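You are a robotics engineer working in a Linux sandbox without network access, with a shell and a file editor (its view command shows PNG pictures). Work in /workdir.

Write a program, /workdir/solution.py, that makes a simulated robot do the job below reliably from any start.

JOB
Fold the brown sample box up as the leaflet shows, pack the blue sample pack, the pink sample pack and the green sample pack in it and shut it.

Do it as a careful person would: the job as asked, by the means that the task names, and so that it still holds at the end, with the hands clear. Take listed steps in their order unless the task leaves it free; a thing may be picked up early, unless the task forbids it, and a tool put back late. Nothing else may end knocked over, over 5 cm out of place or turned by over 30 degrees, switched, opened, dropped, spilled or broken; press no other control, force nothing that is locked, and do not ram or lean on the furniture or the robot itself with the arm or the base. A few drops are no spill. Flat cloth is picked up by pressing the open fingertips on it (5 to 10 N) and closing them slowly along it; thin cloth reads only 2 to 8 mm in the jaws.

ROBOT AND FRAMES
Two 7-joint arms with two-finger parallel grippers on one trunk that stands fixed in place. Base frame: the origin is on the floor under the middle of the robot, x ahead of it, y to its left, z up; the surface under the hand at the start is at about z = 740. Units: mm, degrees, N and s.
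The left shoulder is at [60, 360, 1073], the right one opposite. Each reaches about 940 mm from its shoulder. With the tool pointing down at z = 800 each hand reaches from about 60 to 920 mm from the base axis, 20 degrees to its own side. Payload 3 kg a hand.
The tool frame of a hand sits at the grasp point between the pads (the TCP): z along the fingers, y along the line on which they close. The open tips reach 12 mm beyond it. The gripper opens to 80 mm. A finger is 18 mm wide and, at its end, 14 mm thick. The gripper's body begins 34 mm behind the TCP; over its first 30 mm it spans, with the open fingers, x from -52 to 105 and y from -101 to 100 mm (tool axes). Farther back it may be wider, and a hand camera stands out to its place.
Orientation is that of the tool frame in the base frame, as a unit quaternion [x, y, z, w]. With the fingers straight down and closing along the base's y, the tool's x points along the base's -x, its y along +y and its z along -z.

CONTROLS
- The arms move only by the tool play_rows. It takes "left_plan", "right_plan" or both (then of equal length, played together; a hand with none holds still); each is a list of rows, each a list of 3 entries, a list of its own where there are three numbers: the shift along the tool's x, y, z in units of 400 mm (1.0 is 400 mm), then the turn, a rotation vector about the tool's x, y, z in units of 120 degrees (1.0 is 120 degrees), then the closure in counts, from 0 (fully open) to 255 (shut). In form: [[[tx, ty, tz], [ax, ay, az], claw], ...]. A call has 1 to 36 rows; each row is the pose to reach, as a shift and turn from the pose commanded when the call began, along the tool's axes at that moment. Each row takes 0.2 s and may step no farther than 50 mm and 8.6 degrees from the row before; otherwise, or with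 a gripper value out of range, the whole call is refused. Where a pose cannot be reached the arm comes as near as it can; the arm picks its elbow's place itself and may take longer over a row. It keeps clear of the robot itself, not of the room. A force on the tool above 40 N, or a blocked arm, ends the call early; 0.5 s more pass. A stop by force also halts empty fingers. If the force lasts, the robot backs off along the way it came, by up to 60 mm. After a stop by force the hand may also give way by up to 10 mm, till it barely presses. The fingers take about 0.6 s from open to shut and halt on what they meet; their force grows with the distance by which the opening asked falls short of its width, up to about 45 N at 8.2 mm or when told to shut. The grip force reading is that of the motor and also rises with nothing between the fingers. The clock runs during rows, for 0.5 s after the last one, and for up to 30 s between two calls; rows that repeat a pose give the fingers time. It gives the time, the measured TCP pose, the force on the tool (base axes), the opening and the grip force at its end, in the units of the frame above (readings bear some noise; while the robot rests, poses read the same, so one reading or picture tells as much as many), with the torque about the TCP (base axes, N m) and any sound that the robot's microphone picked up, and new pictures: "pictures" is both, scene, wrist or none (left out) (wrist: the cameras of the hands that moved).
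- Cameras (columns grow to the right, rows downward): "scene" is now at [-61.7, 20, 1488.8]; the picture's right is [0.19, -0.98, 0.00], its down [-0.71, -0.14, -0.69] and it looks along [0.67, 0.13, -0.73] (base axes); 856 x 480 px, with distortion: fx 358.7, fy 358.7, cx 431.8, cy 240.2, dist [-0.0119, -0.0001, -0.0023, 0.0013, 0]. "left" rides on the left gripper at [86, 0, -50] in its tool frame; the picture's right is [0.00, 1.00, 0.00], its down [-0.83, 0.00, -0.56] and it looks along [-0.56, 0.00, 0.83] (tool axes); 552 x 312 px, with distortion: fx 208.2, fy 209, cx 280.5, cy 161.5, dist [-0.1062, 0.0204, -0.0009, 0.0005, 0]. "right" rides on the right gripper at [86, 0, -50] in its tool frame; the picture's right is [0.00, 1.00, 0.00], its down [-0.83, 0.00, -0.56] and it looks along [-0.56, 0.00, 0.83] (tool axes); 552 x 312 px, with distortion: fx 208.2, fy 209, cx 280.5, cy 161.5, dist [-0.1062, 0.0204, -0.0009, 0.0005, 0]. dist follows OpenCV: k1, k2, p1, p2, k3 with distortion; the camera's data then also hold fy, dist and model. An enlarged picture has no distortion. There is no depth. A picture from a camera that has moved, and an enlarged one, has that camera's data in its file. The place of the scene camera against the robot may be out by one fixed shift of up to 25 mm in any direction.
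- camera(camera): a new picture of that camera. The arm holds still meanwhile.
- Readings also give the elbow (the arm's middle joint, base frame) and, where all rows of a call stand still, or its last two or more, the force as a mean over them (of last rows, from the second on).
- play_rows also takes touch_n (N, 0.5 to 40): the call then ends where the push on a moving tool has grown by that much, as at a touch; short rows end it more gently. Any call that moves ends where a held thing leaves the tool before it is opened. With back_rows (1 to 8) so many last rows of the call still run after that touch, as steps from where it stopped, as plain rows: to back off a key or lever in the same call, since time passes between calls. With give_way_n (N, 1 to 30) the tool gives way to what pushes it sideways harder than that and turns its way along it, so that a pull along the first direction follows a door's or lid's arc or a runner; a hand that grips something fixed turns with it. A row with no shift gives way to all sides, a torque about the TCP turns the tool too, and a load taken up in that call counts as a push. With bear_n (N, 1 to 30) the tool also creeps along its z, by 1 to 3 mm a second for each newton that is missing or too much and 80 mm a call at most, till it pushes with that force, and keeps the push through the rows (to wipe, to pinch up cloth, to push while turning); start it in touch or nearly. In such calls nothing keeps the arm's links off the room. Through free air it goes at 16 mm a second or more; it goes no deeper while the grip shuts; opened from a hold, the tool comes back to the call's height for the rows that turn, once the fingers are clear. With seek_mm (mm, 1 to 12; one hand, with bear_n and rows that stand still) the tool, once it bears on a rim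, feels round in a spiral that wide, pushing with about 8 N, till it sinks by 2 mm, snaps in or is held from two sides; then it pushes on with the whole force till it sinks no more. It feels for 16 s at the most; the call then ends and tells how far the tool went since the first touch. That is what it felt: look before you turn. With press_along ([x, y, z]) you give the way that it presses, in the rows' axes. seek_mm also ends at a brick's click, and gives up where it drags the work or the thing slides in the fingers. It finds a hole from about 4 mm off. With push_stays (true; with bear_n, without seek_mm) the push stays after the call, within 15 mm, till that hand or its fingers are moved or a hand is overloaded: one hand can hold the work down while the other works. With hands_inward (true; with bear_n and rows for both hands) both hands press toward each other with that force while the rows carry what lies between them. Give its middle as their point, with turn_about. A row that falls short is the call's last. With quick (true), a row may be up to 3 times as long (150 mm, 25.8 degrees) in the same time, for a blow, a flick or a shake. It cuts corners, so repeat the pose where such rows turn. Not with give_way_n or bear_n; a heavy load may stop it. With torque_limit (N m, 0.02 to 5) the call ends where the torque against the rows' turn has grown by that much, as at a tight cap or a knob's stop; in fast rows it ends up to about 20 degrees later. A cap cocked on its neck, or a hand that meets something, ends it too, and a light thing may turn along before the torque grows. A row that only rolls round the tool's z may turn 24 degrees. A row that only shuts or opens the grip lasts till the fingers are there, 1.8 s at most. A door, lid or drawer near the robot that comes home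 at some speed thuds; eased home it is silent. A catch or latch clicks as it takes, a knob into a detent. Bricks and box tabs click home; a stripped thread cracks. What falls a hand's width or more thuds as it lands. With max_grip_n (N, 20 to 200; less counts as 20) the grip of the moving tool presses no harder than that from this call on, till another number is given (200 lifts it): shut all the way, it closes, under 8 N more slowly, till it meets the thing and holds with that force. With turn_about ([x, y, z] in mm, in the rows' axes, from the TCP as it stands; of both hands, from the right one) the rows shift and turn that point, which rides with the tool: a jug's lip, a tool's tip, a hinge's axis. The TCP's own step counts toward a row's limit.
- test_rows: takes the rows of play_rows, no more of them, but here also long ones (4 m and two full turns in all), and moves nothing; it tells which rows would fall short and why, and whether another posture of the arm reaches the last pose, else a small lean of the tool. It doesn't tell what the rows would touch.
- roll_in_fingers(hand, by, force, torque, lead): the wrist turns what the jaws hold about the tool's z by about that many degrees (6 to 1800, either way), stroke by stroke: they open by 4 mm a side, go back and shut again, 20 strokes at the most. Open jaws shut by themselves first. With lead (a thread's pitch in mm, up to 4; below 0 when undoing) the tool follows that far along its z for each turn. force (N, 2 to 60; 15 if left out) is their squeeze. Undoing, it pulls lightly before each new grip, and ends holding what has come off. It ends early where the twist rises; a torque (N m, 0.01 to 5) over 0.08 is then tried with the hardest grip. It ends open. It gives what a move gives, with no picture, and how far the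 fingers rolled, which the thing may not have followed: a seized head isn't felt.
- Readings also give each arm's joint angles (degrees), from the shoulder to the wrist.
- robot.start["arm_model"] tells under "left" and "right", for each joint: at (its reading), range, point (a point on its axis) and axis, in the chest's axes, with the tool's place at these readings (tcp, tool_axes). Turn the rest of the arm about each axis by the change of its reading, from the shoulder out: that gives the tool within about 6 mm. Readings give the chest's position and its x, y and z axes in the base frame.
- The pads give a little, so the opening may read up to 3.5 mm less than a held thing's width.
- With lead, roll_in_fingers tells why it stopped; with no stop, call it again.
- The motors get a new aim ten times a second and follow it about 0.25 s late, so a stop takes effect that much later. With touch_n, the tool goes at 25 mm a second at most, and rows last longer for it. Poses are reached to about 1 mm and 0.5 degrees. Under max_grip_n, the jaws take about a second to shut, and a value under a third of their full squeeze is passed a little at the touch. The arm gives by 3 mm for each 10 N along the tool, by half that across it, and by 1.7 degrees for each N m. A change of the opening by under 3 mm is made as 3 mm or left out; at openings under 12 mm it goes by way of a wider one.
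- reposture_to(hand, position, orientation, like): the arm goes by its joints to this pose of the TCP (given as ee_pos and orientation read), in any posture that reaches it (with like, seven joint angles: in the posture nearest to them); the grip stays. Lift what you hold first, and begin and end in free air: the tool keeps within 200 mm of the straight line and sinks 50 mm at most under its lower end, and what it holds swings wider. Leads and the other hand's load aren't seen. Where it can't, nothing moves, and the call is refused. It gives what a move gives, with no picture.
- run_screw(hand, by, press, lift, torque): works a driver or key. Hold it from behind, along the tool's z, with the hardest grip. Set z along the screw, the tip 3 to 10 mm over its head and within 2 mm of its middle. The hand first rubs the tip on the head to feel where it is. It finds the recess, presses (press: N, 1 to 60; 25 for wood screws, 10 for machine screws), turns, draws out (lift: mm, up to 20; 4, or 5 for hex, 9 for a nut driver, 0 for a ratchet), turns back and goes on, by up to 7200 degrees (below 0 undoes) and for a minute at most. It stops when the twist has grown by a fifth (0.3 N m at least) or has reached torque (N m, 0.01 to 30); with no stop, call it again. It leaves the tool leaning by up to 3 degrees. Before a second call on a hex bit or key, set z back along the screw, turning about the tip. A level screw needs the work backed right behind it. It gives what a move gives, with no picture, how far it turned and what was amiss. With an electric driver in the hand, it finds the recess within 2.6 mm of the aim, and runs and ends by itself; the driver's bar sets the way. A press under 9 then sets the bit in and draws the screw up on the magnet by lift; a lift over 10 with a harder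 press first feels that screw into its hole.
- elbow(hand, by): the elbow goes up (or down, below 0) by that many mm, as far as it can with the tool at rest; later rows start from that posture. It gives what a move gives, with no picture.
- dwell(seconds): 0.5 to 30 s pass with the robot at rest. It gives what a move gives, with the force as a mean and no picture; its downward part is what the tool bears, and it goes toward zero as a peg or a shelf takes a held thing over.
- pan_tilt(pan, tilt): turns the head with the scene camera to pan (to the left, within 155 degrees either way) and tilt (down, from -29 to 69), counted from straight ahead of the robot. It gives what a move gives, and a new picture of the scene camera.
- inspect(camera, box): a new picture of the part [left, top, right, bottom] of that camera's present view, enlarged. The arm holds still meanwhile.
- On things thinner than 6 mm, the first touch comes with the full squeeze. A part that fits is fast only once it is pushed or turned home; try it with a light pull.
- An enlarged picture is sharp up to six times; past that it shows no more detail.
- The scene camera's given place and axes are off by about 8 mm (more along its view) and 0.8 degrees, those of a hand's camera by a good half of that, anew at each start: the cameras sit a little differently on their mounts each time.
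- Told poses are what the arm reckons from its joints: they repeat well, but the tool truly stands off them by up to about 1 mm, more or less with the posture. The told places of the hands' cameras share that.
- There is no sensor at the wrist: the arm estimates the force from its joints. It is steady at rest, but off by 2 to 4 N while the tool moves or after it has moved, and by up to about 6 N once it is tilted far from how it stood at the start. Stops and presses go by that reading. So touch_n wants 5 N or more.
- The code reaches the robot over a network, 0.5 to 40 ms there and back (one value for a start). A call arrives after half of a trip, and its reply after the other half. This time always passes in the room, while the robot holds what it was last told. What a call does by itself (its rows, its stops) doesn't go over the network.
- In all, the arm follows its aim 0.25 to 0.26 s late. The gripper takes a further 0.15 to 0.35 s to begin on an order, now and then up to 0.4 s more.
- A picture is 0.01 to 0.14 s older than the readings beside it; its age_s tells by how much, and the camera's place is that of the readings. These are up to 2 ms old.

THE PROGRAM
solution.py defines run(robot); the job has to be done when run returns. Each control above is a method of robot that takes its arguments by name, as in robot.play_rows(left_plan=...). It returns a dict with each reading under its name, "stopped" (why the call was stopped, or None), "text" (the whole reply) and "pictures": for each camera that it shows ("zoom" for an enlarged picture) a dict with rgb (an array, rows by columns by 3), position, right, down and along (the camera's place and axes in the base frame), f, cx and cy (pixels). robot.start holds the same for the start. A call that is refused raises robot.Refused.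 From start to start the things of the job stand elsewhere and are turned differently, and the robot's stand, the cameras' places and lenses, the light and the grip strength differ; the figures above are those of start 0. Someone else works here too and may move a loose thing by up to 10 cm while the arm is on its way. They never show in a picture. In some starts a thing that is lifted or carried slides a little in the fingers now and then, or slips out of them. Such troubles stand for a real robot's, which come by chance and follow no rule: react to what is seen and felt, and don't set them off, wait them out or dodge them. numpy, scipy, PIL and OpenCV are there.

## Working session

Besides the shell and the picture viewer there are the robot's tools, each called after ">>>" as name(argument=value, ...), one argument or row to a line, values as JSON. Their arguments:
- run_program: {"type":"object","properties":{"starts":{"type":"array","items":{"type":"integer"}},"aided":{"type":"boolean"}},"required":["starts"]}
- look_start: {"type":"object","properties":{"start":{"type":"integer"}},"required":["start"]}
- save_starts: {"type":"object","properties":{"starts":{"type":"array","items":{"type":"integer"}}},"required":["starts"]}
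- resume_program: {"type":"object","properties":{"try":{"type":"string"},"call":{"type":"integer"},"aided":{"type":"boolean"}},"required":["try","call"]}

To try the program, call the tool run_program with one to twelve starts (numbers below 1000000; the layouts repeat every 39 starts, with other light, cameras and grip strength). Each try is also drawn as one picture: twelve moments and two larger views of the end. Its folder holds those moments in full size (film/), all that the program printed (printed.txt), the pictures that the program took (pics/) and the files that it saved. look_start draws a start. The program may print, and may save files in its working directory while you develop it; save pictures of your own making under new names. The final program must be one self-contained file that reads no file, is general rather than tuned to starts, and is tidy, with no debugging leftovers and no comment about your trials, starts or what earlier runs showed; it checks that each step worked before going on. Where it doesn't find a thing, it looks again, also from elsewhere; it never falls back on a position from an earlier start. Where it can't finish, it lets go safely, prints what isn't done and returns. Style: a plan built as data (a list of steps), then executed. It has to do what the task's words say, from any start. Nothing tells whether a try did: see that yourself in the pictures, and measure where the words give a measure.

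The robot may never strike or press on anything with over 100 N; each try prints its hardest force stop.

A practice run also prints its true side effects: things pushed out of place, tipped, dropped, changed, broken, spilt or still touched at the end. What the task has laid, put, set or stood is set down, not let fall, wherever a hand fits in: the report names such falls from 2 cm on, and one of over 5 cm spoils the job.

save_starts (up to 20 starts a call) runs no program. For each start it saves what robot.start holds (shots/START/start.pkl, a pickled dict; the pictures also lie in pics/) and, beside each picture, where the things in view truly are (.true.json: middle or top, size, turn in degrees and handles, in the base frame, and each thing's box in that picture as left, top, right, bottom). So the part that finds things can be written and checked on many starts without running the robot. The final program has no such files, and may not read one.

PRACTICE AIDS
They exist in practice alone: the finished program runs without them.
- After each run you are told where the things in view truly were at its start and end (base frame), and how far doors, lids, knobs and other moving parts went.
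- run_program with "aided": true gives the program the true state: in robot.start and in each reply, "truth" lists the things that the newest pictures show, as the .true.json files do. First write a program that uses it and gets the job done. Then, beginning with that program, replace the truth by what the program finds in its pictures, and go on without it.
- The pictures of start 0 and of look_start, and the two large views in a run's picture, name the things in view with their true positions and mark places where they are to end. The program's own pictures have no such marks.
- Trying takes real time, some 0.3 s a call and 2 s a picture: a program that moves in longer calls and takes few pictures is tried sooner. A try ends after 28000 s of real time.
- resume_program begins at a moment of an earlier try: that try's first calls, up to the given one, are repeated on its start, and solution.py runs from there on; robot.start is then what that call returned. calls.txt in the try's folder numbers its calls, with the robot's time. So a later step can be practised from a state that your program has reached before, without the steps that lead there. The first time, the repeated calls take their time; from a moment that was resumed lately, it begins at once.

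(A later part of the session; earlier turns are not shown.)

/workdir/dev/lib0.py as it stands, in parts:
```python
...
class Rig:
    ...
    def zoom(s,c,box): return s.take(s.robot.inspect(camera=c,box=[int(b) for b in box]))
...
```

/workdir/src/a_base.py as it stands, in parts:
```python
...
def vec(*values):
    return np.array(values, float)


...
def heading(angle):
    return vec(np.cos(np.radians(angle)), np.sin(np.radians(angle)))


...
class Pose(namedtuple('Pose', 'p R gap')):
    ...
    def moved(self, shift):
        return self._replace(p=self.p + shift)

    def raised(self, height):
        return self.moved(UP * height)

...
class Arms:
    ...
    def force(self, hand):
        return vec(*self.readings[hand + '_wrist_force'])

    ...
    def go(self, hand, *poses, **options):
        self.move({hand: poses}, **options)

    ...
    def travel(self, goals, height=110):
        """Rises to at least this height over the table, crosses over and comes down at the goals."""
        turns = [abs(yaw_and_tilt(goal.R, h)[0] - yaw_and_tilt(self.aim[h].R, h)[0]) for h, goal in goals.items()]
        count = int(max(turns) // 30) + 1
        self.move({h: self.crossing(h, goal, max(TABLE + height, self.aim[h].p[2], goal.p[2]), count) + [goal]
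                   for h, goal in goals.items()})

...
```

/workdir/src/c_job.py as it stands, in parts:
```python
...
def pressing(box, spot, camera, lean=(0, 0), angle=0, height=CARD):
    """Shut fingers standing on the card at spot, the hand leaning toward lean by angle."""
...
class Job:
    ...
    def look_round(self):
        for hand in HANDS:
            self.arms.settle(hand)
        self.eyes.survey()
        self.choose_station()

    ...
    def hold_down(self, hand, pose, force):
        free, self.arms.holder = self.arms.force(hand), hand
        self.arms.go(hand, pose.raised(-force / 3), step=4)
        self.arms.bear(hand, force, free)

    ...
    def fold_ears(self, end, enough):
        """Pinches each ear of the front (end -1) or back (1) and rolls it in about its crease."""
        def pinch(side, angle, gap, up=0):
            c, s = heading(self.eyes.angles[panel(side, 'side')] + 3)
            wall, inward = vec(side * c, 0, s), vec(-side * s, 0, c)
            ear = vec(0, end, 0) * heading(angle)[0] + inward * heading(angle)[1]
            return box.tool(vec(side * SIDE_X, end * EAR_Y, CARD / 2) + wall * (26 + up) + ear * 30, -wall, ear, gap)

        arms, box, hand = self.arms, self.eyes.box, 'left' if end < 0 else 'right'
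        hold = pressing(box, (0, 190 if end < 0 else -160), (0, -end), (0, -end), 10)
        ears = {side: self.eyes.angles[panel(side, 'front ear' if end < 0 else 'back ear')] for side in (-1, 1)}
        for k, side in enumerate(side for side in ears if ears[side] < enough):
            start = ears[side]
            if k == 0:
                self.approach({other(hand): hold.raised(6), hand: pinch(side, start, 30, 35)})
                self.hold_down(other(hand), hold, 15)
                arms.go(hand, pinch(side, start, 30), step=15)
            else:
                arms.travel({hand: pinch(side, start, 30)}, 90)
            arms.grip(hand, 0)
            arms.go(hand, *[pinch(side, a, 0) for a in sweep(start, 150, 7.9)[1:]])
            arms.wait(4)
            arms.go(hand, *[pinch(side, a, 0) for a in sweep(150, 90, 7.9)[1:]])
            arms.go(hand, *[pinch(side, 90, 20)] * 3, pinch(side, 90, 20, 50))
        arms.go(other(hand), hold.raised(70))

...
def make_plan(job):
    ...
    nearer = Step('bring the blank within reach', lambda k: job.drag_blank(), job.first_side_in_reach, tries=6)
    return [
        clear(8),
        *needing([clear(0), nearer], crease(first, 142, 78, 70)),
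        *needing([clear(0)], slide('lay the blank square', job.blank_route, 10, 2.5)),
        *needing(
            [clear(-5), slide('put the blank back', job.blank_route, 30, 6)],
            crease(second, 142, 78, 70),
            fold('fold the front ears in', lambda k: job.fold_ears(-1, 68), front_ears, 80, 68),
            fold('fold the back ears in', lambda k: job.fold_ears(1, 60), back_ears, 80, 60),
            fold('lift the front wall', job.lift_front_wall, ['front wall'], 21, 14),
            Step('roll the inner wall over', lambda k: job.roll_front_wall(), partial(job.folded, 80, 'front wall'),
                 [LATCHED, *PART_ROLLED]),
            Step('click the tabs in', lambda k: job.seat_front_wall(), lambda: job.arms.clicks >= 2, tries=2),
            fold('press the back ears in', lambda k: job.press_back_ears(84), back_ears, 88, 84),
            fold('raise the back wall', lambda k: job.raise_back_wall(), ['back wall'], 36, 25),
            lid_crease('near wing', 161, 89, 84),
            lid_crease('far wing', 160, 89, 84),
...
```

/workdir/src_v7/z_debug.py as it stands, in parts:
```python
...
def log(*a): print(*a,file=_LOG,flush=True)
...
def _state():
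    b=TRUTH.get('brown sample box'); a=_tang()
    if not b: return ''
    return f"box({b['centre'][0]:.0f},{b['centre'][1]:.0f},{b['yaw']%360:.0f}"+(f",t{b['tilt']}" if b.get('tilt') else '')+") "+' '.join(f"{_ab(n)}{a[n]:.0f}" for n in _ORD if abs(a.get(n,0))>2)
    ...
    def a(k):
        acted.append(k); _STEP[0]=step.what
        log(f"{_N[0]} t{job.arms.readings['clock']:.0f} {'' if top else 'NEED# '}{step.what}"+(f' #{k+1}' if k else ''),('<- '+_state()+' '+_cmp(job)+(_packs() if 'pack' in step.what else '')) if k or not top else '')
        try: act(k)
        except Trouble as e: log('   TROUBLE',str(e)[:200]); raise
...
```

```bash
cd /workdir && ./S 109 | grep -v "clear the packs\|^==" | cut -c1-170 | grep -v last: ; grep -n "fold the near side up" runs/109_start2045/log.txt | head -3; cat > /tmp/x.py <<'EOF'
def run(robot):
    job=Job(robot); job.look_round(); _J[0]=job; arms=job.arms; box=job.eyes.box; rng=np.random.default_rng(0)
    for name,cam,lean,ang in (('flat',(-1,0),(0,0),0),('side16',(-1,0),(0,1),16),('side6',(-1,0),(0,1),6),('cam10',(0,1),(0,1),10)):
        for F in (15,23):
            stops=0; n=0; big=0
            for rep in range(3):
                hold=pressing(box,(-35+rng.uniform(-10,10),-20+rng.uniform(-10,10)),cam,lean,ang)
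                try:
                    arms.travel({'right':hold.raised(6)},40); job.hold_down('right',hold,F); a=arms.aim['right']
                    for k in range(8):
                        n+=1; s=vec(*heading(90*k+box.yaw),0)*4
                        arms.go('right',a.moved(s),a,step=1.5); big=max(big,np.linalg.norm(arms.force('right')))
                except Trouble as t: stops+=1
                arms.go('right',arms.aim['right'].raised(15))
            log(name,F,'moves',n,'stops',stops,round(big),_state())
EOF
./mr 109_start2045 26 'x' "VERBOSE=()
$(cat /tmp/x.py)"
```

```text
   108 t179 fold the front ears in TROUBLE stopped in row 5 (right hand): the force on the tool passed its limit at 40 N (the readings are from a
   126 t208 fold the front ears in #2 <- box(583,-56,183) NS78 FS71 FFE69 err(1.5,-0.8,-0.9) FS+8 FFE-6
   283 t553 NEED# set the tray down <- box(593,-72,181,t31) NBE87 FBE88 FW89 WT85 IW94 NW90 FW93 BW31 err(0.2,-1.0,-0.4)
   295 t573 NEED# put the blank back <- box(592,-64,181) NBE87 FBE88 FW89 WT82 IW97 NW89 FW93 BW32 err(3.4,-3.0,-1.9)
   111 t156 fold the near side up TROUBLE stopped in row 3 (left hand): the force on the tool passed its limit at 40 N (the readings are from af
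   131 t189 fold the near side up #2 <- box(651,-247,211) NS25 err(1.5,-0.6,-0.3)
   80 t114 fold the near side up TROUBLE stopped in row 2 (right hand): the force on the tool passed its limit at 40 N (the readings are from a
   96 t140 fold the near side up #2 <- box(518,-195,171)  err(-1.8,-2.1,-0.2)
   47 t68 fold the near side up TROUBLE stopped in row 2 (right hand): the force on the tool passed its limit at 40 N (the readings are from a
   63 t92 fold the near side up #2 <- box(675,-126,168)  err(3.0,0.5,-0.9)
   63 t92 fold the near side up #2 <- box(675,-1 TROUBLE stopped in row 3 (right hand): the force on the tool passed its limit at 40 N (the readings are from a
   80 t120 fold the near side up #3 <- box(677,-127,167)  err(3.5,0.8,-0.1)
   79 t111 NEED# bring the blank within reach <- box(670,-311,187)  err(1.4,-2.1,0.4)
   235 t423 NEED# put the blank back <- box(551,-32,186) NBE87 FBE88 FW89 WT88 IW92 err(0.8,-0.8,0.1)
   91 t130 NEED# bring the blank within reach <- box(636,-311,187)  err(0.1,-1.4,-0.2)
   148 t243 fold the front ears in TROUBLE stopped in row 5 (right hand): the force on the tool passed its limit at 40 N (the readings are from a
   165 t271 NEED# put the blank back <- box(593,-64,194) NS78 FS74 FFE67 err(1.4,-0.4,-0.1) FS+6
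   175 t287 fold the front ears in #2 <- box(567,-40,180) NS78 FS74 FFE67 err(1.6,-0.4,-0.4) FS+6
   71 t134 fold the front ears in TROUBLE stopped in row 5 (right hand): the force on the tool passed its limit at 40 N (the readings are from a
   95 t181 NEED# put the blank back <- box(547,-63,168) NS72 FS79 NFE68 FFE79 err(1.9,0.9,0.1) NS+6
   105 t198 fold the front ears in #2 <- box(570,-42,180) NS78 FS78 NFE68 FFE79 err(2.1,0.9,-0.2)
   119 t223 fold the back ears in TROUBLE stopped in row 5 (left hand): the force on the tool passed its limit at 40 N (the readings are from af
   136 t255 fold the back ears in #2 <- box(588,-24,175) NS77 FS71 NFE80 FFE79 FBE69 err(2.4,1.8,-0.5) FS+8 FBE-4
   151 t284 NEED# put the blank back <- box(593,-23,176) NS77 FS71 NFE80 FFE79 NBE78 FBE69 err(1.6,1.9,-0.2) FS+8 FBE-4
25:47 t68 fold the near side up 
39:63 t92 fold the near side up #2 <- box(675,-126,168)  err(3.0,0.5,-0.9) 
54:80 t120 fold the near side up #3 <- box(677,-127,167)  err(3.5,0.8,-0.1) 
state of call 25
```

```bash
cd /workdir && ./mr 109_start2045 47 'x' "VERBOSE=()
$(cat /tmp/x.py)"
```

```text
state of call 47
```

>>> resume_program(
  try="109_start2045",
  call=47,
  aided=true,
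)

```text
start 2045: the program ran to its end; ended at 486 s after 285 calls; force stops 2, the hardest at 40 N; side effects: none; picture: runs/110_start2045/film.png
truly, at the start (base frame, mm): brown sample box middle [671.0, -124.0, 741.0], turned 168.0 degrees; blue sample pack middle [536.0, 157.0, 749.0], turned -141.0 degrees; brown sample box inside top [670.0, -126.0, 743.0], turned 168.0 degrees; pink sample pack middle [648.0, 268.0, 749.0], turned -115.0 degrees; green sample pack middle [759.0, 233.0, 749.0], turned 142.0 degrees; brown sample box back wall middle [648.0, -228.0, 741.0], turned to -0.0 degrees (shut 90.0, open 0.0); brown sample box right back ear middle [535.0, -202.0, 741.0], turned to 0.0 degrees (shut 90.0, open 0.0); brown sample box lid middle [626.0, -326.0, 741.0], turned to 0.0 degrees (shut 90.0, open 0.0); brown sample box right lid wing middle [523.0, -306.0, 741.0], turned to 0.0 degrees (shut 90.0, open 0.0); brown sample box right side middle [558.0, -100.0, 741.0], turned to 0.0 degrees (shut 90.0, open 0.0); brown sample box left back ear middle [761.0, -252.0, 741.0], turned to 0.0 degrees (shut 90.0, open 0.0); brown sample box left lid wing middle [729.0, -352.0, 741.0], turned to 0.0 degrees (shut 90.0, open 0.0); brown sample box left side middle [784.0, -149.0, 741.0], turned to 0.0 degrees (shut 90.0, open 0.0); brown sample box lid flap middle [606.0, -420.0, 741.0], turned to 0.0 degrees (shut 90.0, open 0.0); brown sample box front wall middle [693.0, -21.0, 741.0], turned to -0.0 degrees (shut 90.0, open 0.0); brown sample box right front ear middle [581.0, 5.0, 741.0], turned to -0.0 degrees (shut 90.0, open 0.0)
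truly, at the end (base frame, mm): brown sample box middle [712.0, -106.0, 741.0], turned 167.0 degrees; blue sample pack middle [548.0, 241.0, 749.0], turned -90.0 degrees; brown sample box inside top [712.0, -108.0, 743.0], turned 167.0 degrees; pink sample pack middle [648.0, 268.0, 749.0], turned -115.0 degrees; green sample pack middle [759.0, 233.0, 749.0], turned 142.0 degrees; brown sample box back wall middle [689.0, -209.0, 742.0], turned to 0.0 degrees (shut 90.0, open 0.0); brown sample box front wall middle [735.0, -3.0, 742.0], turned to 0.0 degrees (shut 90.0, open 0.0); brown sample box left side middle [825.0, -131.0, 742.0], turned to 0.2 degrees (shut 90.0, open 0.0); brown sample box right side middle [599.0, -81.0, 742.0], turned to 0.2 degrees (shut 90.0, open 0.0); brown sample box wall top middle [741.0, 24.0, 742.0], turned to 0.0 degrees (shut 90.0, open 0.0); brown sample box left back ear middle [802.0, -234.0, 742.0], turned to 0.3 degrees (shut 90.0, open 0.0); brown sample box left front ear middle [848.0, -27.0, 742.0], turned to 0.0 degrees (shut 90.0, open 0.0); brown sample box inner wall middle [747.0, 50.0, 742.0], turned to -0.0 degrees (shut 90.0, open 0.0); brown sample box right back ear middle [576.0, -183.0, 742.0], turned to 0.2 degrees (shut 90.0, open 0.0); brown sample box right front ear middle [623.0, 24.0, 742.0], turned to -0.0 degrees (shut 90.0, open 0.0); brown sample box lid middle [667.0, -307.0, 742.0], turned to -0.0 degrees (shut 90.0, open 0.0)
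truly, parts that move: brown sample box back wall turns from 90 (shut) to 0 (open) degrees: -0 at the start, -0 to 0.1 on the way, 0 at the end; brown sample box right back ear turns from 90 (shut) to 0 (open) degrees: 0 at the start, 0 to 0.3 on the way, 0.2 at the end; brown sample box lid turns from 90 (shut) to 0 (open) degrees: 0 at the start, -0.1 to 0 on the way, -0 at the end; brown sample box right lid wing turns from 90 (shut) to 0 (open) degrees: 0 at the start, 0 to 0 on the way, 0 at the end; brown sample box right side turns from 90 (shut) to 0 (open) degrees: 0 at the start, 0 to 0.2 on the way, 0.2 at the end; brown sample box left back ear turns from 90 (shut) to 0 (open) degrees: 0 at the start, 0 to 0.4 on the way, 0.3 at the end; brown sample box left lid wing turns from 90 (shut) to 0 (open) degrees: 0 at the start, 0 to 0 on the way, 0 at the end; brown sample box left side turns from 90 (shut) to 0 (open) degrees: 0 at the start, 0 to 0.3 on the way, 0.2 at the end
```

```bash
cd /workdir && cut -c1-150 runs/110_start2045/log.txt; grep -h -B7 'passed its limit' runs/109_start20{75,76,40}/log.txt | grep -v TROUBLE | cut -c1-150 | head -40
```

```text
edge 442 left 452 station 570 -40 box(671,-124,168)   b(196,-331,9,-78) p(104,-379,9,77) g(-12,-367,9,-26) err(3.0,0.4,-0.8) 
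flat 15 moves 24 stops 0 16 box(676,-119,168) 
   ! 73 stopped in row 4 (right hand): the force on the tool passed its limit  : 1, the hardest at 40 N
flat 23 moves 19 stops 1 25 box(682,-116,168) 
side16 15 moves 24 stops 0 18 box(686,-114,167) 
   ! 132 stopped in row 5 (right hand): the force on the tool passed its limit  : 2, the hardest at 40 N
side16 23 moves 19 stops 1 25 box(692,-114,167) 
side6 15 moves 24 stops 0 17 box(696,-112,167) 
side6 23 moves 24 stops 0 26 box(700,-110,167) 
cam10 15 moves 24 stops 0 19 box(706,-108,167) 
cam10 23 moves 24 stops 0 26 box(712,-106,167) 
    ok box(566,-40,179) NS78 FS79  err(1.1,-0.8,0.2) 
148 t243 fold the front ears in 
      149 L[-101.7 -108.4 73.1] f[-0.6 -0.7 -0.3] w30.0 g0 R[0.0 182.7 21.6] f[-0.9 2.1 2.2] w0.0 g32 box(566,-40,179) NS78 FS79
      151 R[0.1 183.0 16.4] f[0.8 2.4 17.0] w0.0 g32 box(566,-40,179) NS78 FS79
      152 L[-96.1 -107.9 39.0] f[0.2 0.4 0.1] w30.0 g0 box(566,-40,179) NS78 FS79
      153 L[-95.7 -107.9 39.3] f[-0.1 -0.9 0.2] w2.7 g42 box(566,-40,179) NS78 FS82
      154 L[-69.1 -68.8 43.0] f[-0.5 -3.8 1.4] w2.7 g43 box(566,-40,179) NS78 FS82 FFE111
   ! 155 stopped in row 5 (right hand): the force on the tool passed its limit  : 1, the hardest at 40 N
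      155 L[-78.5 -56.7 43.0] f[-0.5 -0.2 1.1] w2.7 g42 box(591,-63,195) NS78 FS80 FFE125
--
      77 L[-68.5 -67.1 43.1] f[-0.1 1.5 1.4] w2.6 g43 box(571,-41,179) NS77 FS82 FFE111
      78 L[-79.5 -54.4 43.4] f[6.9 -8.1 7.8] w5.1 g43 box(571,-42,180) NS77 FS76 FFE138
      80 L[-67.2 -78.0 45.0] f[-1.0 2.8 2.2] w2.6 g43 box(571,-42,180) NS77 FS79 FFE90
      81 L[-73.7 -78.1 92.2] f[-2.3 -0.4 -0.3] w20.7 g0 box(571,-42,180) NS77 FS79 FFE80
      82 L[98.1 -107.6 38.7] f[-0.5 0.9 1.7] w30.6 g0 box(571,-42,180) NS77 FS79 FFE80
      83 L[98.1 -108.1 38.4] f[-2.0 0.3 2.2] w2.6 g43 box(571,-42,180) NS81 FS79 FFE80
      84 L[69.8 -67.0 43.4] f[-3.3 2.1 -0.2] w2.6 g44 box(570,-41,180) NS81 FS79 NFE110 FFE80
   ! 85 stopped in row 5 (right hand): the force on the tool passed its limit  : 1, the hardest at 40 N
      85 L[77.0 -55.6 42.9] f[0.8 1.8 0.1] w2.6 g43 box(551,-60,166) NS80 FS79 NFE128 FFE79
--
    ok box(571,-41,180) NS77 FS78 NFE81 FFE79  err(1.9,1.0,-0.4) 
119 t223 fold the back ears in 
      120 L[-0.1 -153.3 22.1] f[-0.1 0.8 -0.6] w0.0 g34 R[-101.5 107.9 73.3] f[-0.6 -2.2 -0.3] w29.9 g0 box(571,-41,180) NS77 FS78 NFE81 FFE79
      122 L[-0.3 -153.4 16.5] f[4.6 -1.6 14.2] w0.0 g33 box(571,-41,180) NS77 FS78 NFE81 FFE79
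      123 R[-96.2 108.2 38.9] f[-0.3 -1.3 0.4] w29.9 g0 box(571,-41,180) NS77 FS78 NFE81 FFE79
      124 R[-96.5 108.0 39.1] f[0.9 -2.2 0.5] w2.6 g43 box(572,-41,180) NS77 FS81 NFE81 FFE79
      125 R[-70.4 68.9 42.8] f[0.1 2.0 3.4] w2.4 g43 box(573,-42,180) NS77 FS82 NFE81 FFE79 FBE111
   ! 126 stopped in row 5 (left hand): the force on the tool passed its limit a : 2, the hardest at 40 N
      126 R[-78.3 57.4 43.1] f[-0.7 -1.4 0.1] w2.6 g43 box(581,-30,173) NS77 FS78 NFE80 FFE79 FBE133
--
108 t179 fold the front ears in 
      109 L[-102.5 -108.0 73.6] f[0.2 0.4 -1.1] w29.9 g0 R[-0.3 182.6 22.6] f[0.4 -0.2 -0.4] w0.0 g28 box(568,-41,179) NS78 FS79
      111 R[0.1 182.6 16.1] f[2.4 1.5 12.3] w0.0 g29 box(568,-41,179) NS78 FS79
      112 R[0.0 182.6 16.1] f[3.3 1.7 15.1] w0.0 g29 box(568,-41,179) NS78 FS79
      113 L[-96.4 -108.2 39.2] f[-0.8 0.1 -1.0] w29.9 g0 box(568,-41,179) NS78 FS79
      114 L[-96.1 -107.9 38.8] f[0.6 0.9 -0.4] w2.5 g37 box(569,-41,179) NS78 FS81
      115 L[-70.2 -70.2 43.1] f[-1.1 -7.3 0.2] w2.5 g37 box(569,-40,179) NS78 FS82 FFE111
   ! 116 stopped in row 5 (right hand): the force on the tool passed its limit  : 1, the hardest at 40 N
      116 L[-77.2 -58.1 42.7] f[0.8 0.1 -1.3] w2.5 g38 box(574,-50,184) NS78 FS79 FFE133
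```

```bash
cd /workdir && sed -i 's/self.hold_down(other(hand), hold, 15)/self.hold_down(other(hand), hold, 20)/; s/sweep(start, 150, 7.9)/sweep(start, 142, 7.9)/; s/sweep(150, 90, 7.9)/sweep(142, 90, 7.9)/' src/c_job.py && ./mr 109_start2075 148 'front ears' "UNTIL='lift the front'"
```

```text
state of call 148
```

>>> resume_program(
  try="109_start2075",
  call=148,
  aided=true,
)

```text
start 2075: the program ran to its end; ended at 337 s after 49 calls; force stops 0; side effects: none; picture: runs/111_start2075/film.png
truly, at the start (base frame, mm): brown sample box middle [636.0, -311.0, 741.0], turned -173.0 degrees; blue sample pack middle [631.0, -17.0, 749.0], turned -118.0 degrees; brown sample box inside top [636.0, -312.0, 743.0], turned -173.0 degrees; pink sample pack middle [511.0, 15.0, 749.0], turned -89.0 degrees; green sample pack middle [779.0, 63.0, 749.0], turned 17.0 degrees; brown sample box right side middle [521.0, -325.0, 741.0], turned to 0.0 degrees (shut 90.0, open 0.0); brown sample box right back ear middle [534.0, -429.0, 741.0], turned to 0.0 degrees (shut 90.0, open 0.0); brown sample box back wall middle [649.0, -416.0, 741.0], turned to -0.0 degrees (shut 90.0, open 0.0); brown sample box right front ear middle [508.0, -218.0, 741.0], turned to -0.0 degrees (shut 90.0, open 0.0); brown sample box front wall middle [623.0, -206.0, 741.0], turned to -0.0 degrees (shut 90.0, open 0.0); brown sample box right lid wing middle [557.0, -531.0, 741.0], turned to 0.0 degrees (shut 90.0, open 0.0); brown sample box wall top middle [620.0, -179.0, 741.0], turned to -0.0 degrees (shut 90.0, open 0.0); brown sample box lid middle [661.0, -515.0, 741.0], turned to 0.0 degrees (shut 90.0, open 0.0); brown sample box left side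 middle [751.0, -296.0, 741.0], turned to 0.0 degrees (shut 90.0, open 0.0); brown sample box inner wall middle [616.0, -152.0, 741.0], turned to 0.0 degrees (shut 90.0, open 0.0); brown sample box left back ear middle [764.0, -401.0, 741.0], turned to 0.0 degrees (shut 90.0, open 0.0)
truly, at the end (base frame, mm): brown sample box middle [570.0, -40.0, 742.0], turned 180.0 degrees; blue sample pack middle [619.0, 239.0, 749.0], turned -90.0 degrees; brown sample box inside top [570.0, -42.0, 743.0], turned 180.0 degrees; pink sample pack middle [439.0, 204.0, 749.0], turned -90.0 degrees; green sample pack middle [739.0, 179.0, 749.0], turned 90.0 degrees; brown sample box lid flap middle [568.0, -342.0, 742.0], turned to 0.1 degrees (shut 90.0, open 0.0); brown sample box right lid wing middle [463.0, -249.0, 742.0], turned to 0.1 degrees (shut 90.0, open 0.0); brown sample box lid middle [568.0, -246.0, 741.0], turned to 0.0 degrees (shut 90.0, open 0.0); brown sample box left lid wing middle [674.0, -250.0, 742.0], turned to 0.2 degrees (shut 90.0, open 0.0); brown sample box right back ear middle [499.0, -124.0, 770.0], turned to 78.0 degrees (shut 90.0, open 0.0); brown sample box back wall middle [569.0, -146.0, 742.0], turned to -0.0 degrees (shut 90.0, open 0.0); brown sample box inner wall middle [570.0, 120.0, 742.0], turned to 0.3 degrees (shut 90.0, open 0.0); brown sample box left back ear middle [639.0, -124.0, 770.0], turned to 79.1 degrees (shut 90.0, open 0.0)
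truly, parts that move: brown sample box right side turns from 90 (shut) to 0 (open) degrees: 0 at the start, 0 to 136.9 on the way, 79 at the end; brown sample box right back ear turns from 90 (shut) to 0 (open) degrees: 0 at the start, -5 to 135.5 on the way, 78 at the end; brown sample box back wall turns from 90 (shut) to 0 (open) degrees: -0 at the start, -0.6 to 0.2 on the way, -0 at the end; brown sample box right front ear turns from 90 (shut) to 0 (open) degrees: -0 at the start, -5 to 135.6 on the way, 78.1 at the end; brown sample box front wall turns from 90 (shut) to 0 (open) degrees: -0 at the start, -0.7 to 0.4 on the way, 0 at the end; brown sample box right lid wing turns from 90 (shut) to 0 (open) degrees: 0 at the start, 0 to 0.1 on the way, 0.1 at the end; brown sample box wall top turns from 90 (shut) to 0 (open) degrees: -0 at the start, -0.3 to 0.1 on the way, -0.3 at the end; brown sample box lid turns from 90 (shut) to 0 (open) degrees: 0 at the start, -0.1 to 0.6 on the way, 0 at the end
Not done: lift the front wall; roll the inner wall over; click the tabs in; press the back ears in; raise the back wall; fold the near wing up; fold the far wing up; fold the flap up; set the tray down; set the tray well on the table; pack the blue pack; pack the pink pack; make room for the green pack; pack the green pack; leave room for the wings; shut the lid
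```

```bash
cd /workdir && grep -v "w[123][0-9]\.[0-9] g0" runs/111_start2075/log.txt | cut -c1-150
```

```text
edge 394 left 352 station 567 -40 box(566,-40,179)   b(-48,-280,9,-89) p(131,-242,9,-89) g(-169,-222,9,-89) err(1.4,-0.8,0.0) 
4 t245 fold the front ears in 
      7 R[-0.2 182.7 16.3] f[3.3 4.4 18.4] w0.0 g32 box(566,-40,179) FS79
      8 R[-0.2 182.7 16.2] f[4.0 4.4 21.0] w0.0 g32 box(566,-40,179) FS79
      10 L[-96.1 -108.3 39.5] f[2.3 -0.2 1.2] w2.7 g42 box(567,-40,179) FS82
      11 L[-69.2 -68.1 43.2] f[1.5 -4.9 2.8] w2.7 g42 box(567,-40,179) FS82 FFE112
      12 L[-77.3 -57.6 43.1] f[5.7 -10.7 4.2] w3.0 g42 box(567,-40,179) FS79 FFE135
      14 L[-67.6 -78.6 44.4] f[-3.0 -0.5 1.8] w2.7 g42 box(567,-40,179) FS80 FFE90
      17 L[98.4 -108.3 38.7] f[0.3 -0.3 -0.8] w2.7 g42 box(567,-40,179) NS81 FS78 FFE78
      18 L[69.9 -66.8 43.2] f[-0.2 -0.1 -0.5] w2.7 g42 box(567,-40,179) NS81 FS78 NFE112 FFE78
      19 L[77.4 -56.6 42.3] f[-3.8 -2.4 0.1] w3.0 g42 box(567,-40,179) NS79 FS78 NFE136 FFE78
      21 L[67.8 -78.7 43.4] f[-1.3 1.0 2.2] w2.7 g42 box(568,-40,179) NS80 FS78 NFE90 FFE78
      23 R[-0.1 183.3 85.1] f[0.5 2.5 1.2] w0.0 g32 box(567,-40,179) NS78 FS78 NFE78 FFE78
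    ok box(567,-40,179) NS78 FS78 NFE78 FFE78  err(1.9,-0.8,-0.2) 
26 t290 fold the back ears in 
      29 L[0.2 -153.4 16.4] f[5.5 -1.9 18.9] w0.0 g33 box(567,-40,179) NS78 FS78 NFE78 FFE78
      31 R[-96.5 107.8 39.5] f[-0.1 0.8 2.0] w2.7 g42 box(568,-40,179) NS78 FS82 NFE78 FFE78
      32 R[-68.8 66.1 43.5] f[0.3 -3.2 2.8] w2.7 g42 box(569,-41,179) NS78 FS82 NFE78 FFE78 FBE112
      33 R[-76.7 55.2 42.9] f[5.1 4.7 5.6] w3.0 g42 box(568,-41,179) NS78 FS80 NFE78 FFE78 FBE137
      35 R[-66.4 77.7 44.2] f[0.0 -0.2 3.0] w2.7 g42 box(568,-41,179) NS78 FS81 NFE78 FFE78 FBE90
      38 R[98.1 108.1 38.8] f[-0.2 2.0 0.8] w2.7 g42 box(568,-41,179) NS81 FS80 NFE78 FFE78 FBE79
      39 R[70.0 67.8 43.3] f[1.9 5.6 0.9] w2.7 g42 box(569,-41,179) NS82 FS80 NFE78 FFE78 NBE112 FBE79
      40 R[76.1 57.8 42.9] f[-3.3 6.1 4.1] w2.7 g42 box(570,-40,180) NS79 FS80 NFE78 FFE78 NBE135 FBE79
      42 R[67.1 79.1 44.2] f[-2.8 2.8 3.5] w2.7 g42 box(570,-40,180) NS79 FS80 NFE78 FFE78 NBE89 FBE79
      44 L[0.7 -153.3 85.1] f[0.7 -0.7 -0.7] w0.0 g32 box(570,-40,180) NS79 FS80 NFE78 FFE78 NBE78 FBE79
    ok box(570,-40,180) NS79 FS80 NFE78 FFE78 NBE78 FBE79  err(1.0,-0.8,-0.6) 
end 49
```

```bash
cd /workdir && sed -i 's/front_ears, 80, 68)/front_ears, 78, 68)/; s/back_ears, 80, 60)/back_ears, 78, 60)/' src/c_job.py && ./mk b_eyes "VERBOSE=('',)" && cp -r src src_v8 && python3 - <<'EOF'
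import glob,cv2,numpy as np
ims=[]
for d in sorted(glob.glob('/workdir/runs/109_*')):
    z=sorted(glob.glob(d+'/pics/*zoom.png'))[-1]; im=cv2.imread(z); h,w=im.shape[:2]
    im=cv2.resize(im[h//6:h*5//6,w//4:w*3//4],(320,240),interpolation=cv2.INTER_AREA); cv2.putText(im,d[-4:],(4,16),0,0.5,(0,255,255)); ims.append(im)
cv2.imwrite('/workdir/m.png',np.vstack([np.hstack(ims[i:i+4]) for i in (0,4,8)]))
EOF
```

```text
(no output)
```

View /workdir/m.png

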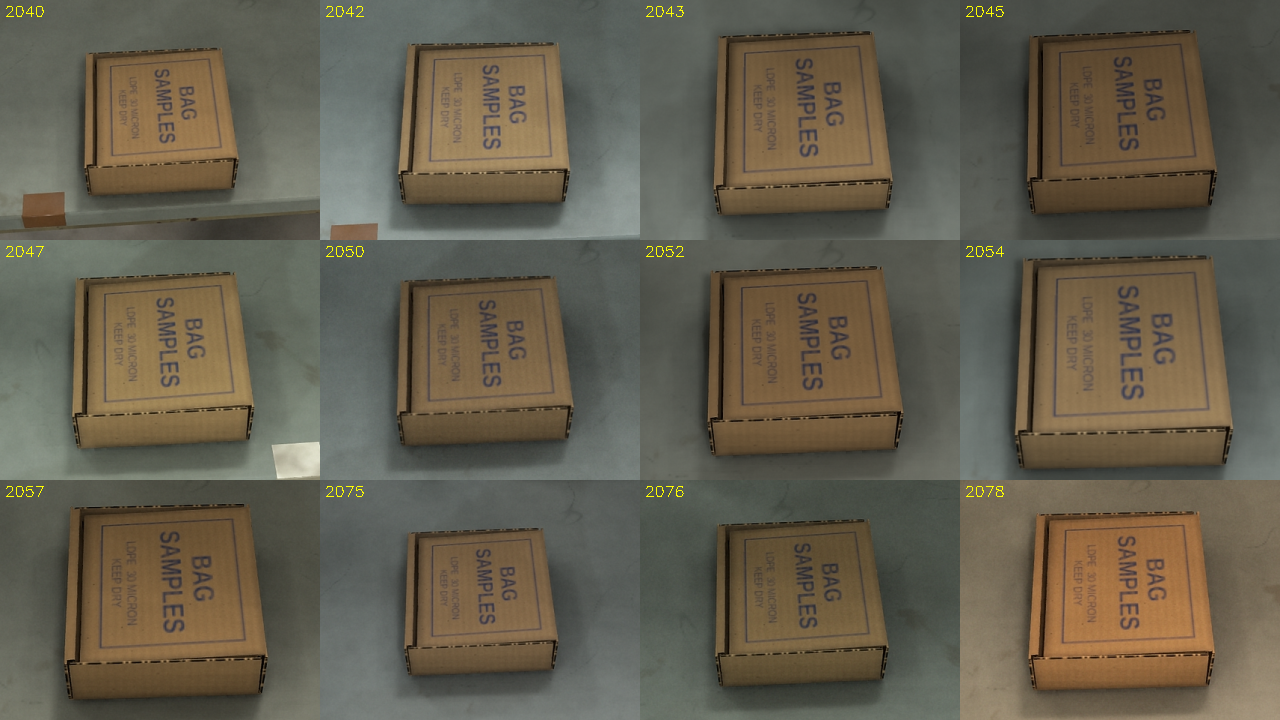

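```bash
cd /workdir && ls && cat fin && wc -l src/*.py solution.py && diff -r src src_v8 && echo same
```

```text
L
P
S
__pycache__
arm.py
dev
dump.py
feas.py
fin
geo.py
m.png
mk
mont.py
mr
mx
pics
prof.py
rect.py
runs
shots
solution.py
src
src_v1
src_v2
src_v3
src_v4
src_v5
src_v6
src_v7
src_v8
start0
stats.py
t_a.py
#!/bin/bash
# clean build
cd /workdir; d=${1:-src}; cat $d/a_base.py $d/b_eyes.py $d/c_job.py > solution.py; python3 -m py_compile solution.py && wc -l solution.py
   313 src/a_base.py
   544 src/b_eyes.py
    55 src/b_truth.py
   870 src/c_job.py
   124 src/z_debug.py
  1853 solution.py
  3759 total
same
```

```bash
cd /workdir && cat src/a_base.py
```

```text
"""Folds a flat mailer box up, packs three sample packs in it and shuts it.

Lengths are in mm and angles in degrees.  The box frame has its origin on the table under the
middle of the box's floor, y toward the lid and z up.  The box is worked on with the lid to the
robot's right, so that its +x side is the near one.
"""
from collections import namedtuple
from contextlib import suppress
from functools import partial
from itertools import chain

import cv2
import numpy as np
from scipy.optimize import least_squares
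from scipy.spatial.transform import Rotation

TABLE = 740.0                 # height of the table top
CARD = 2.7                    # thickness of the card
PACK = (104.0, 40.0, 18.0)
COLOURS = ('blue', 'pink', 'green')

# The blank, as distances from the middle of the floor or between creases.
SIDE_X, END_Y, EAR_Y, WING_X = 91.5, 81.6, 78.2, 87.0
WALL, WALL_TOP, INNER_WALL, LID, FLAP, WING = 48.1, 6.8, 47.2, 153.0, 39.4, 39.5

# The hands.
HANDS = ('left', 'right')
TIP, FINGER, HALF_PAD = 11.7, 14.0, 9.0   # tip beyond the TCP, its thickness and half its width
SHOULDER = {'left': (60.0, 360.0), 'right': (60.0, -360.0)}
UPRIGHT_REACH = (320, 775)    # from the shoulder, for a hand that points straight down at the table
GRIP_HEIGHT = 7.5             # of the fingertips over the underside of a gripped pack
RIGHT_OF_ROBOT = (0, -1)
REST_JOINTS = [-115.6, 49.4, 96.0, 144.3, -59.5, 61.2, -67.3]   # elbow out, clear of the view


class Trouble(Exception):
    """A step could not go on as planned."""


# ---------------------------------------------------------------------------------- geometry

def vec(*values):
    return np.array(values, float)


def unit(v):
    return np.asarray(v, float) / np.linalg.norm(v)


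def heading(angle):
    return vec(np.cos(np.radians(angle)), np.sin(np.radians(angle)))


def wrap(angle, period=360):
    return (angle + period / 2) % period - period / 2


def turn(axis, angle):
    return Rotation.from_rotvec(unit(axis) * np.radians(angle)).as_matrix()


def angle_between(a, b):
    return np.degrees(Rotation.from_matrix(a.T @ b).magnitude())


def axes(z, x):
    """The orientation with this z axis and its x axis as near to x as can be."""
    z = unit(z)
    x = unit(x - z * np.dot(x, z))
    return np.column_stack([x, np.cross(z, x), z])


def sweep(first, last, step):
    """Evenly spaced values from first to last, at most step apart."""
    return np.linspace(first, last, int(np.ceil(abs(last - first) / step)) + 1)


def clearance(a, b):
    """The distance, seen from above, between the hulls of two sets of points; below 0 where they overlap."""
    return ((b[:, :2] @ BEARINGS).min(0) - (a[:, :2] @ BEARINGS).max(0)).max()


BEARINGS = heading(np.arange(0, 360, 0.5))
UP = vec(0, 0, 1)
DOWNWARD = axes(-UP, vec(-1, 0, 0))


class Pose(namedtuple('Pose', 'p R gap')):
    """Place and orientation of a TCP, and the opening of its jaws."""

    def moved(self, shift):
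        return self._replace(p=self.p + shift)

    def raised(self, height):
        return self.moved(UP * height)

    def opened(self, gap):
        return self._replace(gap=gap)


class Frame:
    """A place on the table and a turn about the vertical."""

    def __init__(self, x, y, yaw):
        self.x, self.y, self.yaw = x, y, yaw
        self.origin, self.R = vec(x, y, TABLE), turn(UP, yaw)

    def to_base(self, points):
        return self.origin + np.asarray(points, float) @ self.R.T

    def to_local(self, points):
        return (np.asarray(points, float) - self.origin) @ self.R

    def tool(self, tip, z, x, gap=0):
        """The pose with the middle of the fingertips at tip; all given in this frame."""
        return Pose(self.to_base(tip - unit(z) * TIP), self.R @ axes(z, x), gap)

    def toward(self, other, share):
        return Frame(*(vec(self.x, self.y) * (1 - share) + vec(other.x, other.y) * share),
                     self.yaw + wrap(other.yaw - self.yaw) * share)

    def distance(self, other):
        return np.linalg.norm(self.origin - other.origin)

    def near(self, other, distance, angle):
        return self.distance(other) < distance and abs(wrap(self.yaw - other.yaw)) < angle


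# -------------------------------------------------------------------------------------- arms

def other(hand):
    return 'right' if hand == 'left' else 'left'


def rest_pose(hand, gap):
    side = 1 if hand == 'left' else -1
    return Pose(vec(470, 500 * side, 930), turn(UP, -90 * side) @ DOWNWARD, gap)


def yaw_and_tilt(R, hand):
    """Splits an orientation into a turn within this wrist's range and a tilt vector."""
    axis = np.cross(-UP, R[:, 2])
    size = np.linalg.norm(axis)
    tilt = axis * np.arctan2(size, -R[2, 2]) / max(size, 1e-9)
    x = Rotation.from_rotvec(-tilt).apply(R[:, 0])
    middle = -60 if hand == 'left' else 60
    return middle + wrap(np.degrees(np.arctan2(-x[1], -x[0])) - middle), tilt


def between(a, b, share):
    rotvec = Rotation.from_matrix(a.R.T @ b.R).as_rotvec()
    return Pose(a.p + (b.p - a.p) * share, a.R @ Rotation.from_rotvec(rotvec * share).as_matrix(), b.gap)


def row(start, pose):
    rotvec = Rotation.from_matrix(start.R.T @ pose.R).as_rotvec()
    return [(start.R.T @ (pose.p - start.p) / 400).tolist(), (np.degrees(rotvec) / 120).tolist(),
            int(round(255 * (1 - np.clip(pose.gap, 0, 80) / 80)))]


class Arms:
    """Moves the hands through poses given in the base frame."""

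    def __init__(self, robot):
        self.robot, self.readings, self.clicks = robot, dict(robot.start), 0
        self.aim = {hand: self.measured(hand) for hand in HANDS}
        self.aim_is_exact = dict.fromkeys(HANDS, False)
        self.holder = 'right'     # the hand that steadies the work

    def call(self, control, **arguments):
        try:
            reply = getattr(self.robot, control)(**arguments)
        except self.robot.Refused as refusal:
            raise Trouble(f'{control} was refused: {refusal}')
        self.readings.update(reply)
        self.clicks += sum(line.count('click') for line in reply['text'].split('\n') if 'heard' in line)
        return reply

    def measured(self, hand):
        R = Rotation.from_quat(self.readings[hand + '_orientation']).as_matrix()
        return Pose(vec(*self.readings[hand + '_ee_pos']), R, self.width(hand))

    def width(self, hand):
        return self.readings[hand + '_grip_width']

    def holds_pack(self, hand):
        return self.width(hand) > 30 and self.aim[hand].gap == 0

    def force(self, hand):
        return vec(*self.readings[hand + '_wrist_force'])

    def wait(self, seconds):
        self.call('dwell', seconds=seconds)

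    def move(self, paths, step=45.0, **options):
        """Runs each hand along its list of poses, in rows of at most step mm."""
        rows, last = [], self.aim
        for poses in zip(*paths.values()):
            goal = dict(zip(paths, poses))
            count = max(max(np.linalg.norm(goal[h].p - last[h].p) / step,
                            angle_between(last[h].R, goal[h].R) / 8, 1) for h in goal)
            shares = np.linspace(0, 1, int(np.ceil(count)) + 1)[1:]
            rows += [{h: between(last[h], goal[h], share) for h in goal} for share in shares]
            last = goal
        while rows:
            count = 1
            while count < min(36, len(rows)) and all(
                    angle_between(self.aim[h].R, rows[count][h].R) < 115 for h in paths):
                count += 1
            batch, rows = rows[:count], rows[count:]
            plans = {h + '_plan': [row(self.aim[h], r[h]) for r in batch] for h in paths}
            carrying = any(map(self.holds_pack, paths))
            reply = self.call('play_rows', **plans, **options)
            self.aim = {**self.aim, **batch[-1]}
            short = [line for line in reply['text'].split('\n') if 'out of reach' in line]
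            if short or 'bear_n' in options:
                self.aim_is_exact.update(dict.fromkeys(paths, False))
            why = reply['stopped'] or (short[0] if short and not all(map(self.arrived, paths)) else None)
            if why:
                for hand in HANDS if 'limit' in why else paths:
                    self.aim[hand] = self.measured(hand).opened(self.aim[hand].gap)
                    self.aim_is_exact[hand] = False
                if carrying or 'held thing left' not in why:
                    raise Trouble(why)
                self.move({h: [batch[-1][h]] for h in paths}, step=min(step, 10), **options)

    def given(self, hand):
        """How far the hand stands off its aim."""
        return self.measured(hand).p - self.aim[hand].p

    def arrived(self, hand):
        return np.linalg.norm(self.given(hand)) < 3 and angle_between(self.measured(hand).R, self.aim[hand].R) < 2

    def go(self, hand, *poses, **options):
        self.move({hand: poses}, **options)

    def grip(self, hand, gap, **options):
        self.go(hand, self.aim[hand].opened(gap), **options)

    def feel(self, hand, goal, force):
        """Goes straight toward goal; tells whether it touched something on the way."""
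        start = self.aim[hand]
        try:
            self.go(hand, goal, step=5, touch_n=force)
        except Trouble as trouble:
            if 'as much as was asked' not in str(trouble):
                raise
            way = unit(goal.p - start.p)
            self.aim[hand] = goal._replace(p=start.p + way * (way @ (self.aim[hand].p - start.p)))
            return True
        return False

    def bear(self, hand, force, free):
        """Presses down with this force; free is the force read before the touch."""
        for _ in range(4):
            missing = force - (self.force(hand) - free)[2]
            if abs(missing) < 1.5:
                break
            self.go(hand, self.aim[hand].raised(-np.clip(missing / 2.6, -6, 6)), step=2)

    def crossing(self, hand, goal, z, count):
        """Poses at the height z on the straight way to goal, turning within the wrist's range."""
        start = self.aim[hand]
        (yaw0, tilt0), (yaw1, tilt1) = yaw_and_tilt(start.R, hand), yaw_and_tilt(goal.R, hand)
        a, b = vec(*start.p[:2], z), vec(*goal.p[:2], z)
        poses = [start._replace(p=a)]
        for k in np.linspace(0, 1, count + 1)[1:]:
            tilt = Rotation.from_rotvec(tilt0 + (tilt1 - tilt0) * k).as_matrix()
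            poses.append(Pose(a + (b - a) * k, tilt @ turn(UP, yaw0 + (yaw1 - yaw0) * k) @ DOWNWARD, goal.gap))
        return poses

    def travel(self, goals, height=110):
        """Rises to at least this height over the table, crosses over and comes down at the goals."""
        turns = [abs(yaw_and_tilt(goal.R, h)[0] - yaw_and_tilt(self.aim[h].R, h)[0]) for h, goal in goals.items()]
        count = int(max(turns) // 30) + 1
        self.move({h: self.crossing(h, goal, max(TABLE + height, self.aim[h].p[2], goal.p[2]), count) + [goal]
                   for h, goal in goals.items()})

    def settle(self, hand):
        """Goes to the rest pose by the joints, which also makes the aim exact again."""
        pose = rest_pose(hand, self.aim[hand].gap)
        self.call('reposture_to', hand=hand, position=pose.p.tolist(), like=REST_JOINTS,
                  orientation=Rotation.from_matrix(pose.R).as_quat().tolist())
        self.aim[hand], self.aim_is_exact[hand] = pose, True

    def away(self, hands):
        return [hand for hand in hands if np.linalg.norm(self.aim[hand].p - rest_pose(hand, 0).p) > 1]

    def park(self, *hands):
        hands = hands or HANDS
        if self.away(hands):
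            self.travel({hand: rest_pose(hand, self.aim[hand].gap) for hand in self.away(hands)})
        for hand in hands:
            bent = np.abs(np.subtract(self.readings[hand + '_joint angles'], REST_JOINTS)).max()
            if bent > 8 or not self.aim_is_exact[hand] or not self.arrived(hand):
                self.settle(hand)

    def let_go(self):
        """Sets down what is held, draws the hands back along their fingers (the steadying one last) and parks them."""
        for hand in self.away((other(self.holder), self.holder)):
            with suppress(Trouble):
                if self.holds_pack(hand):
                    self.feel(hand, self.aim[hand].raised(TABLE - self.aim[hand].p[2]), 7)
                    self.grip(hand, self.width(hand) + 6, max_grip_n=200)
                elif 1.5 < self.width(hand) < 30:
                    self.grip(hand, min(self.width(hand) + 30, 42))
                self.go(hand, self.aim[hand].moved(-self.aim[hand].R[:, 2] * 60), step=15)
        for height in (230, 160):
            for hand in sorted(self.away(HANDS), key=lambda h: -self.aim[h].p[2]):
                with suppress(Trouble):
                    self.travel({hand: rest_pose(hand, self.aim[hand].gap)}, height)
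        for hand in HANDS:
            self.settle(hand)
```

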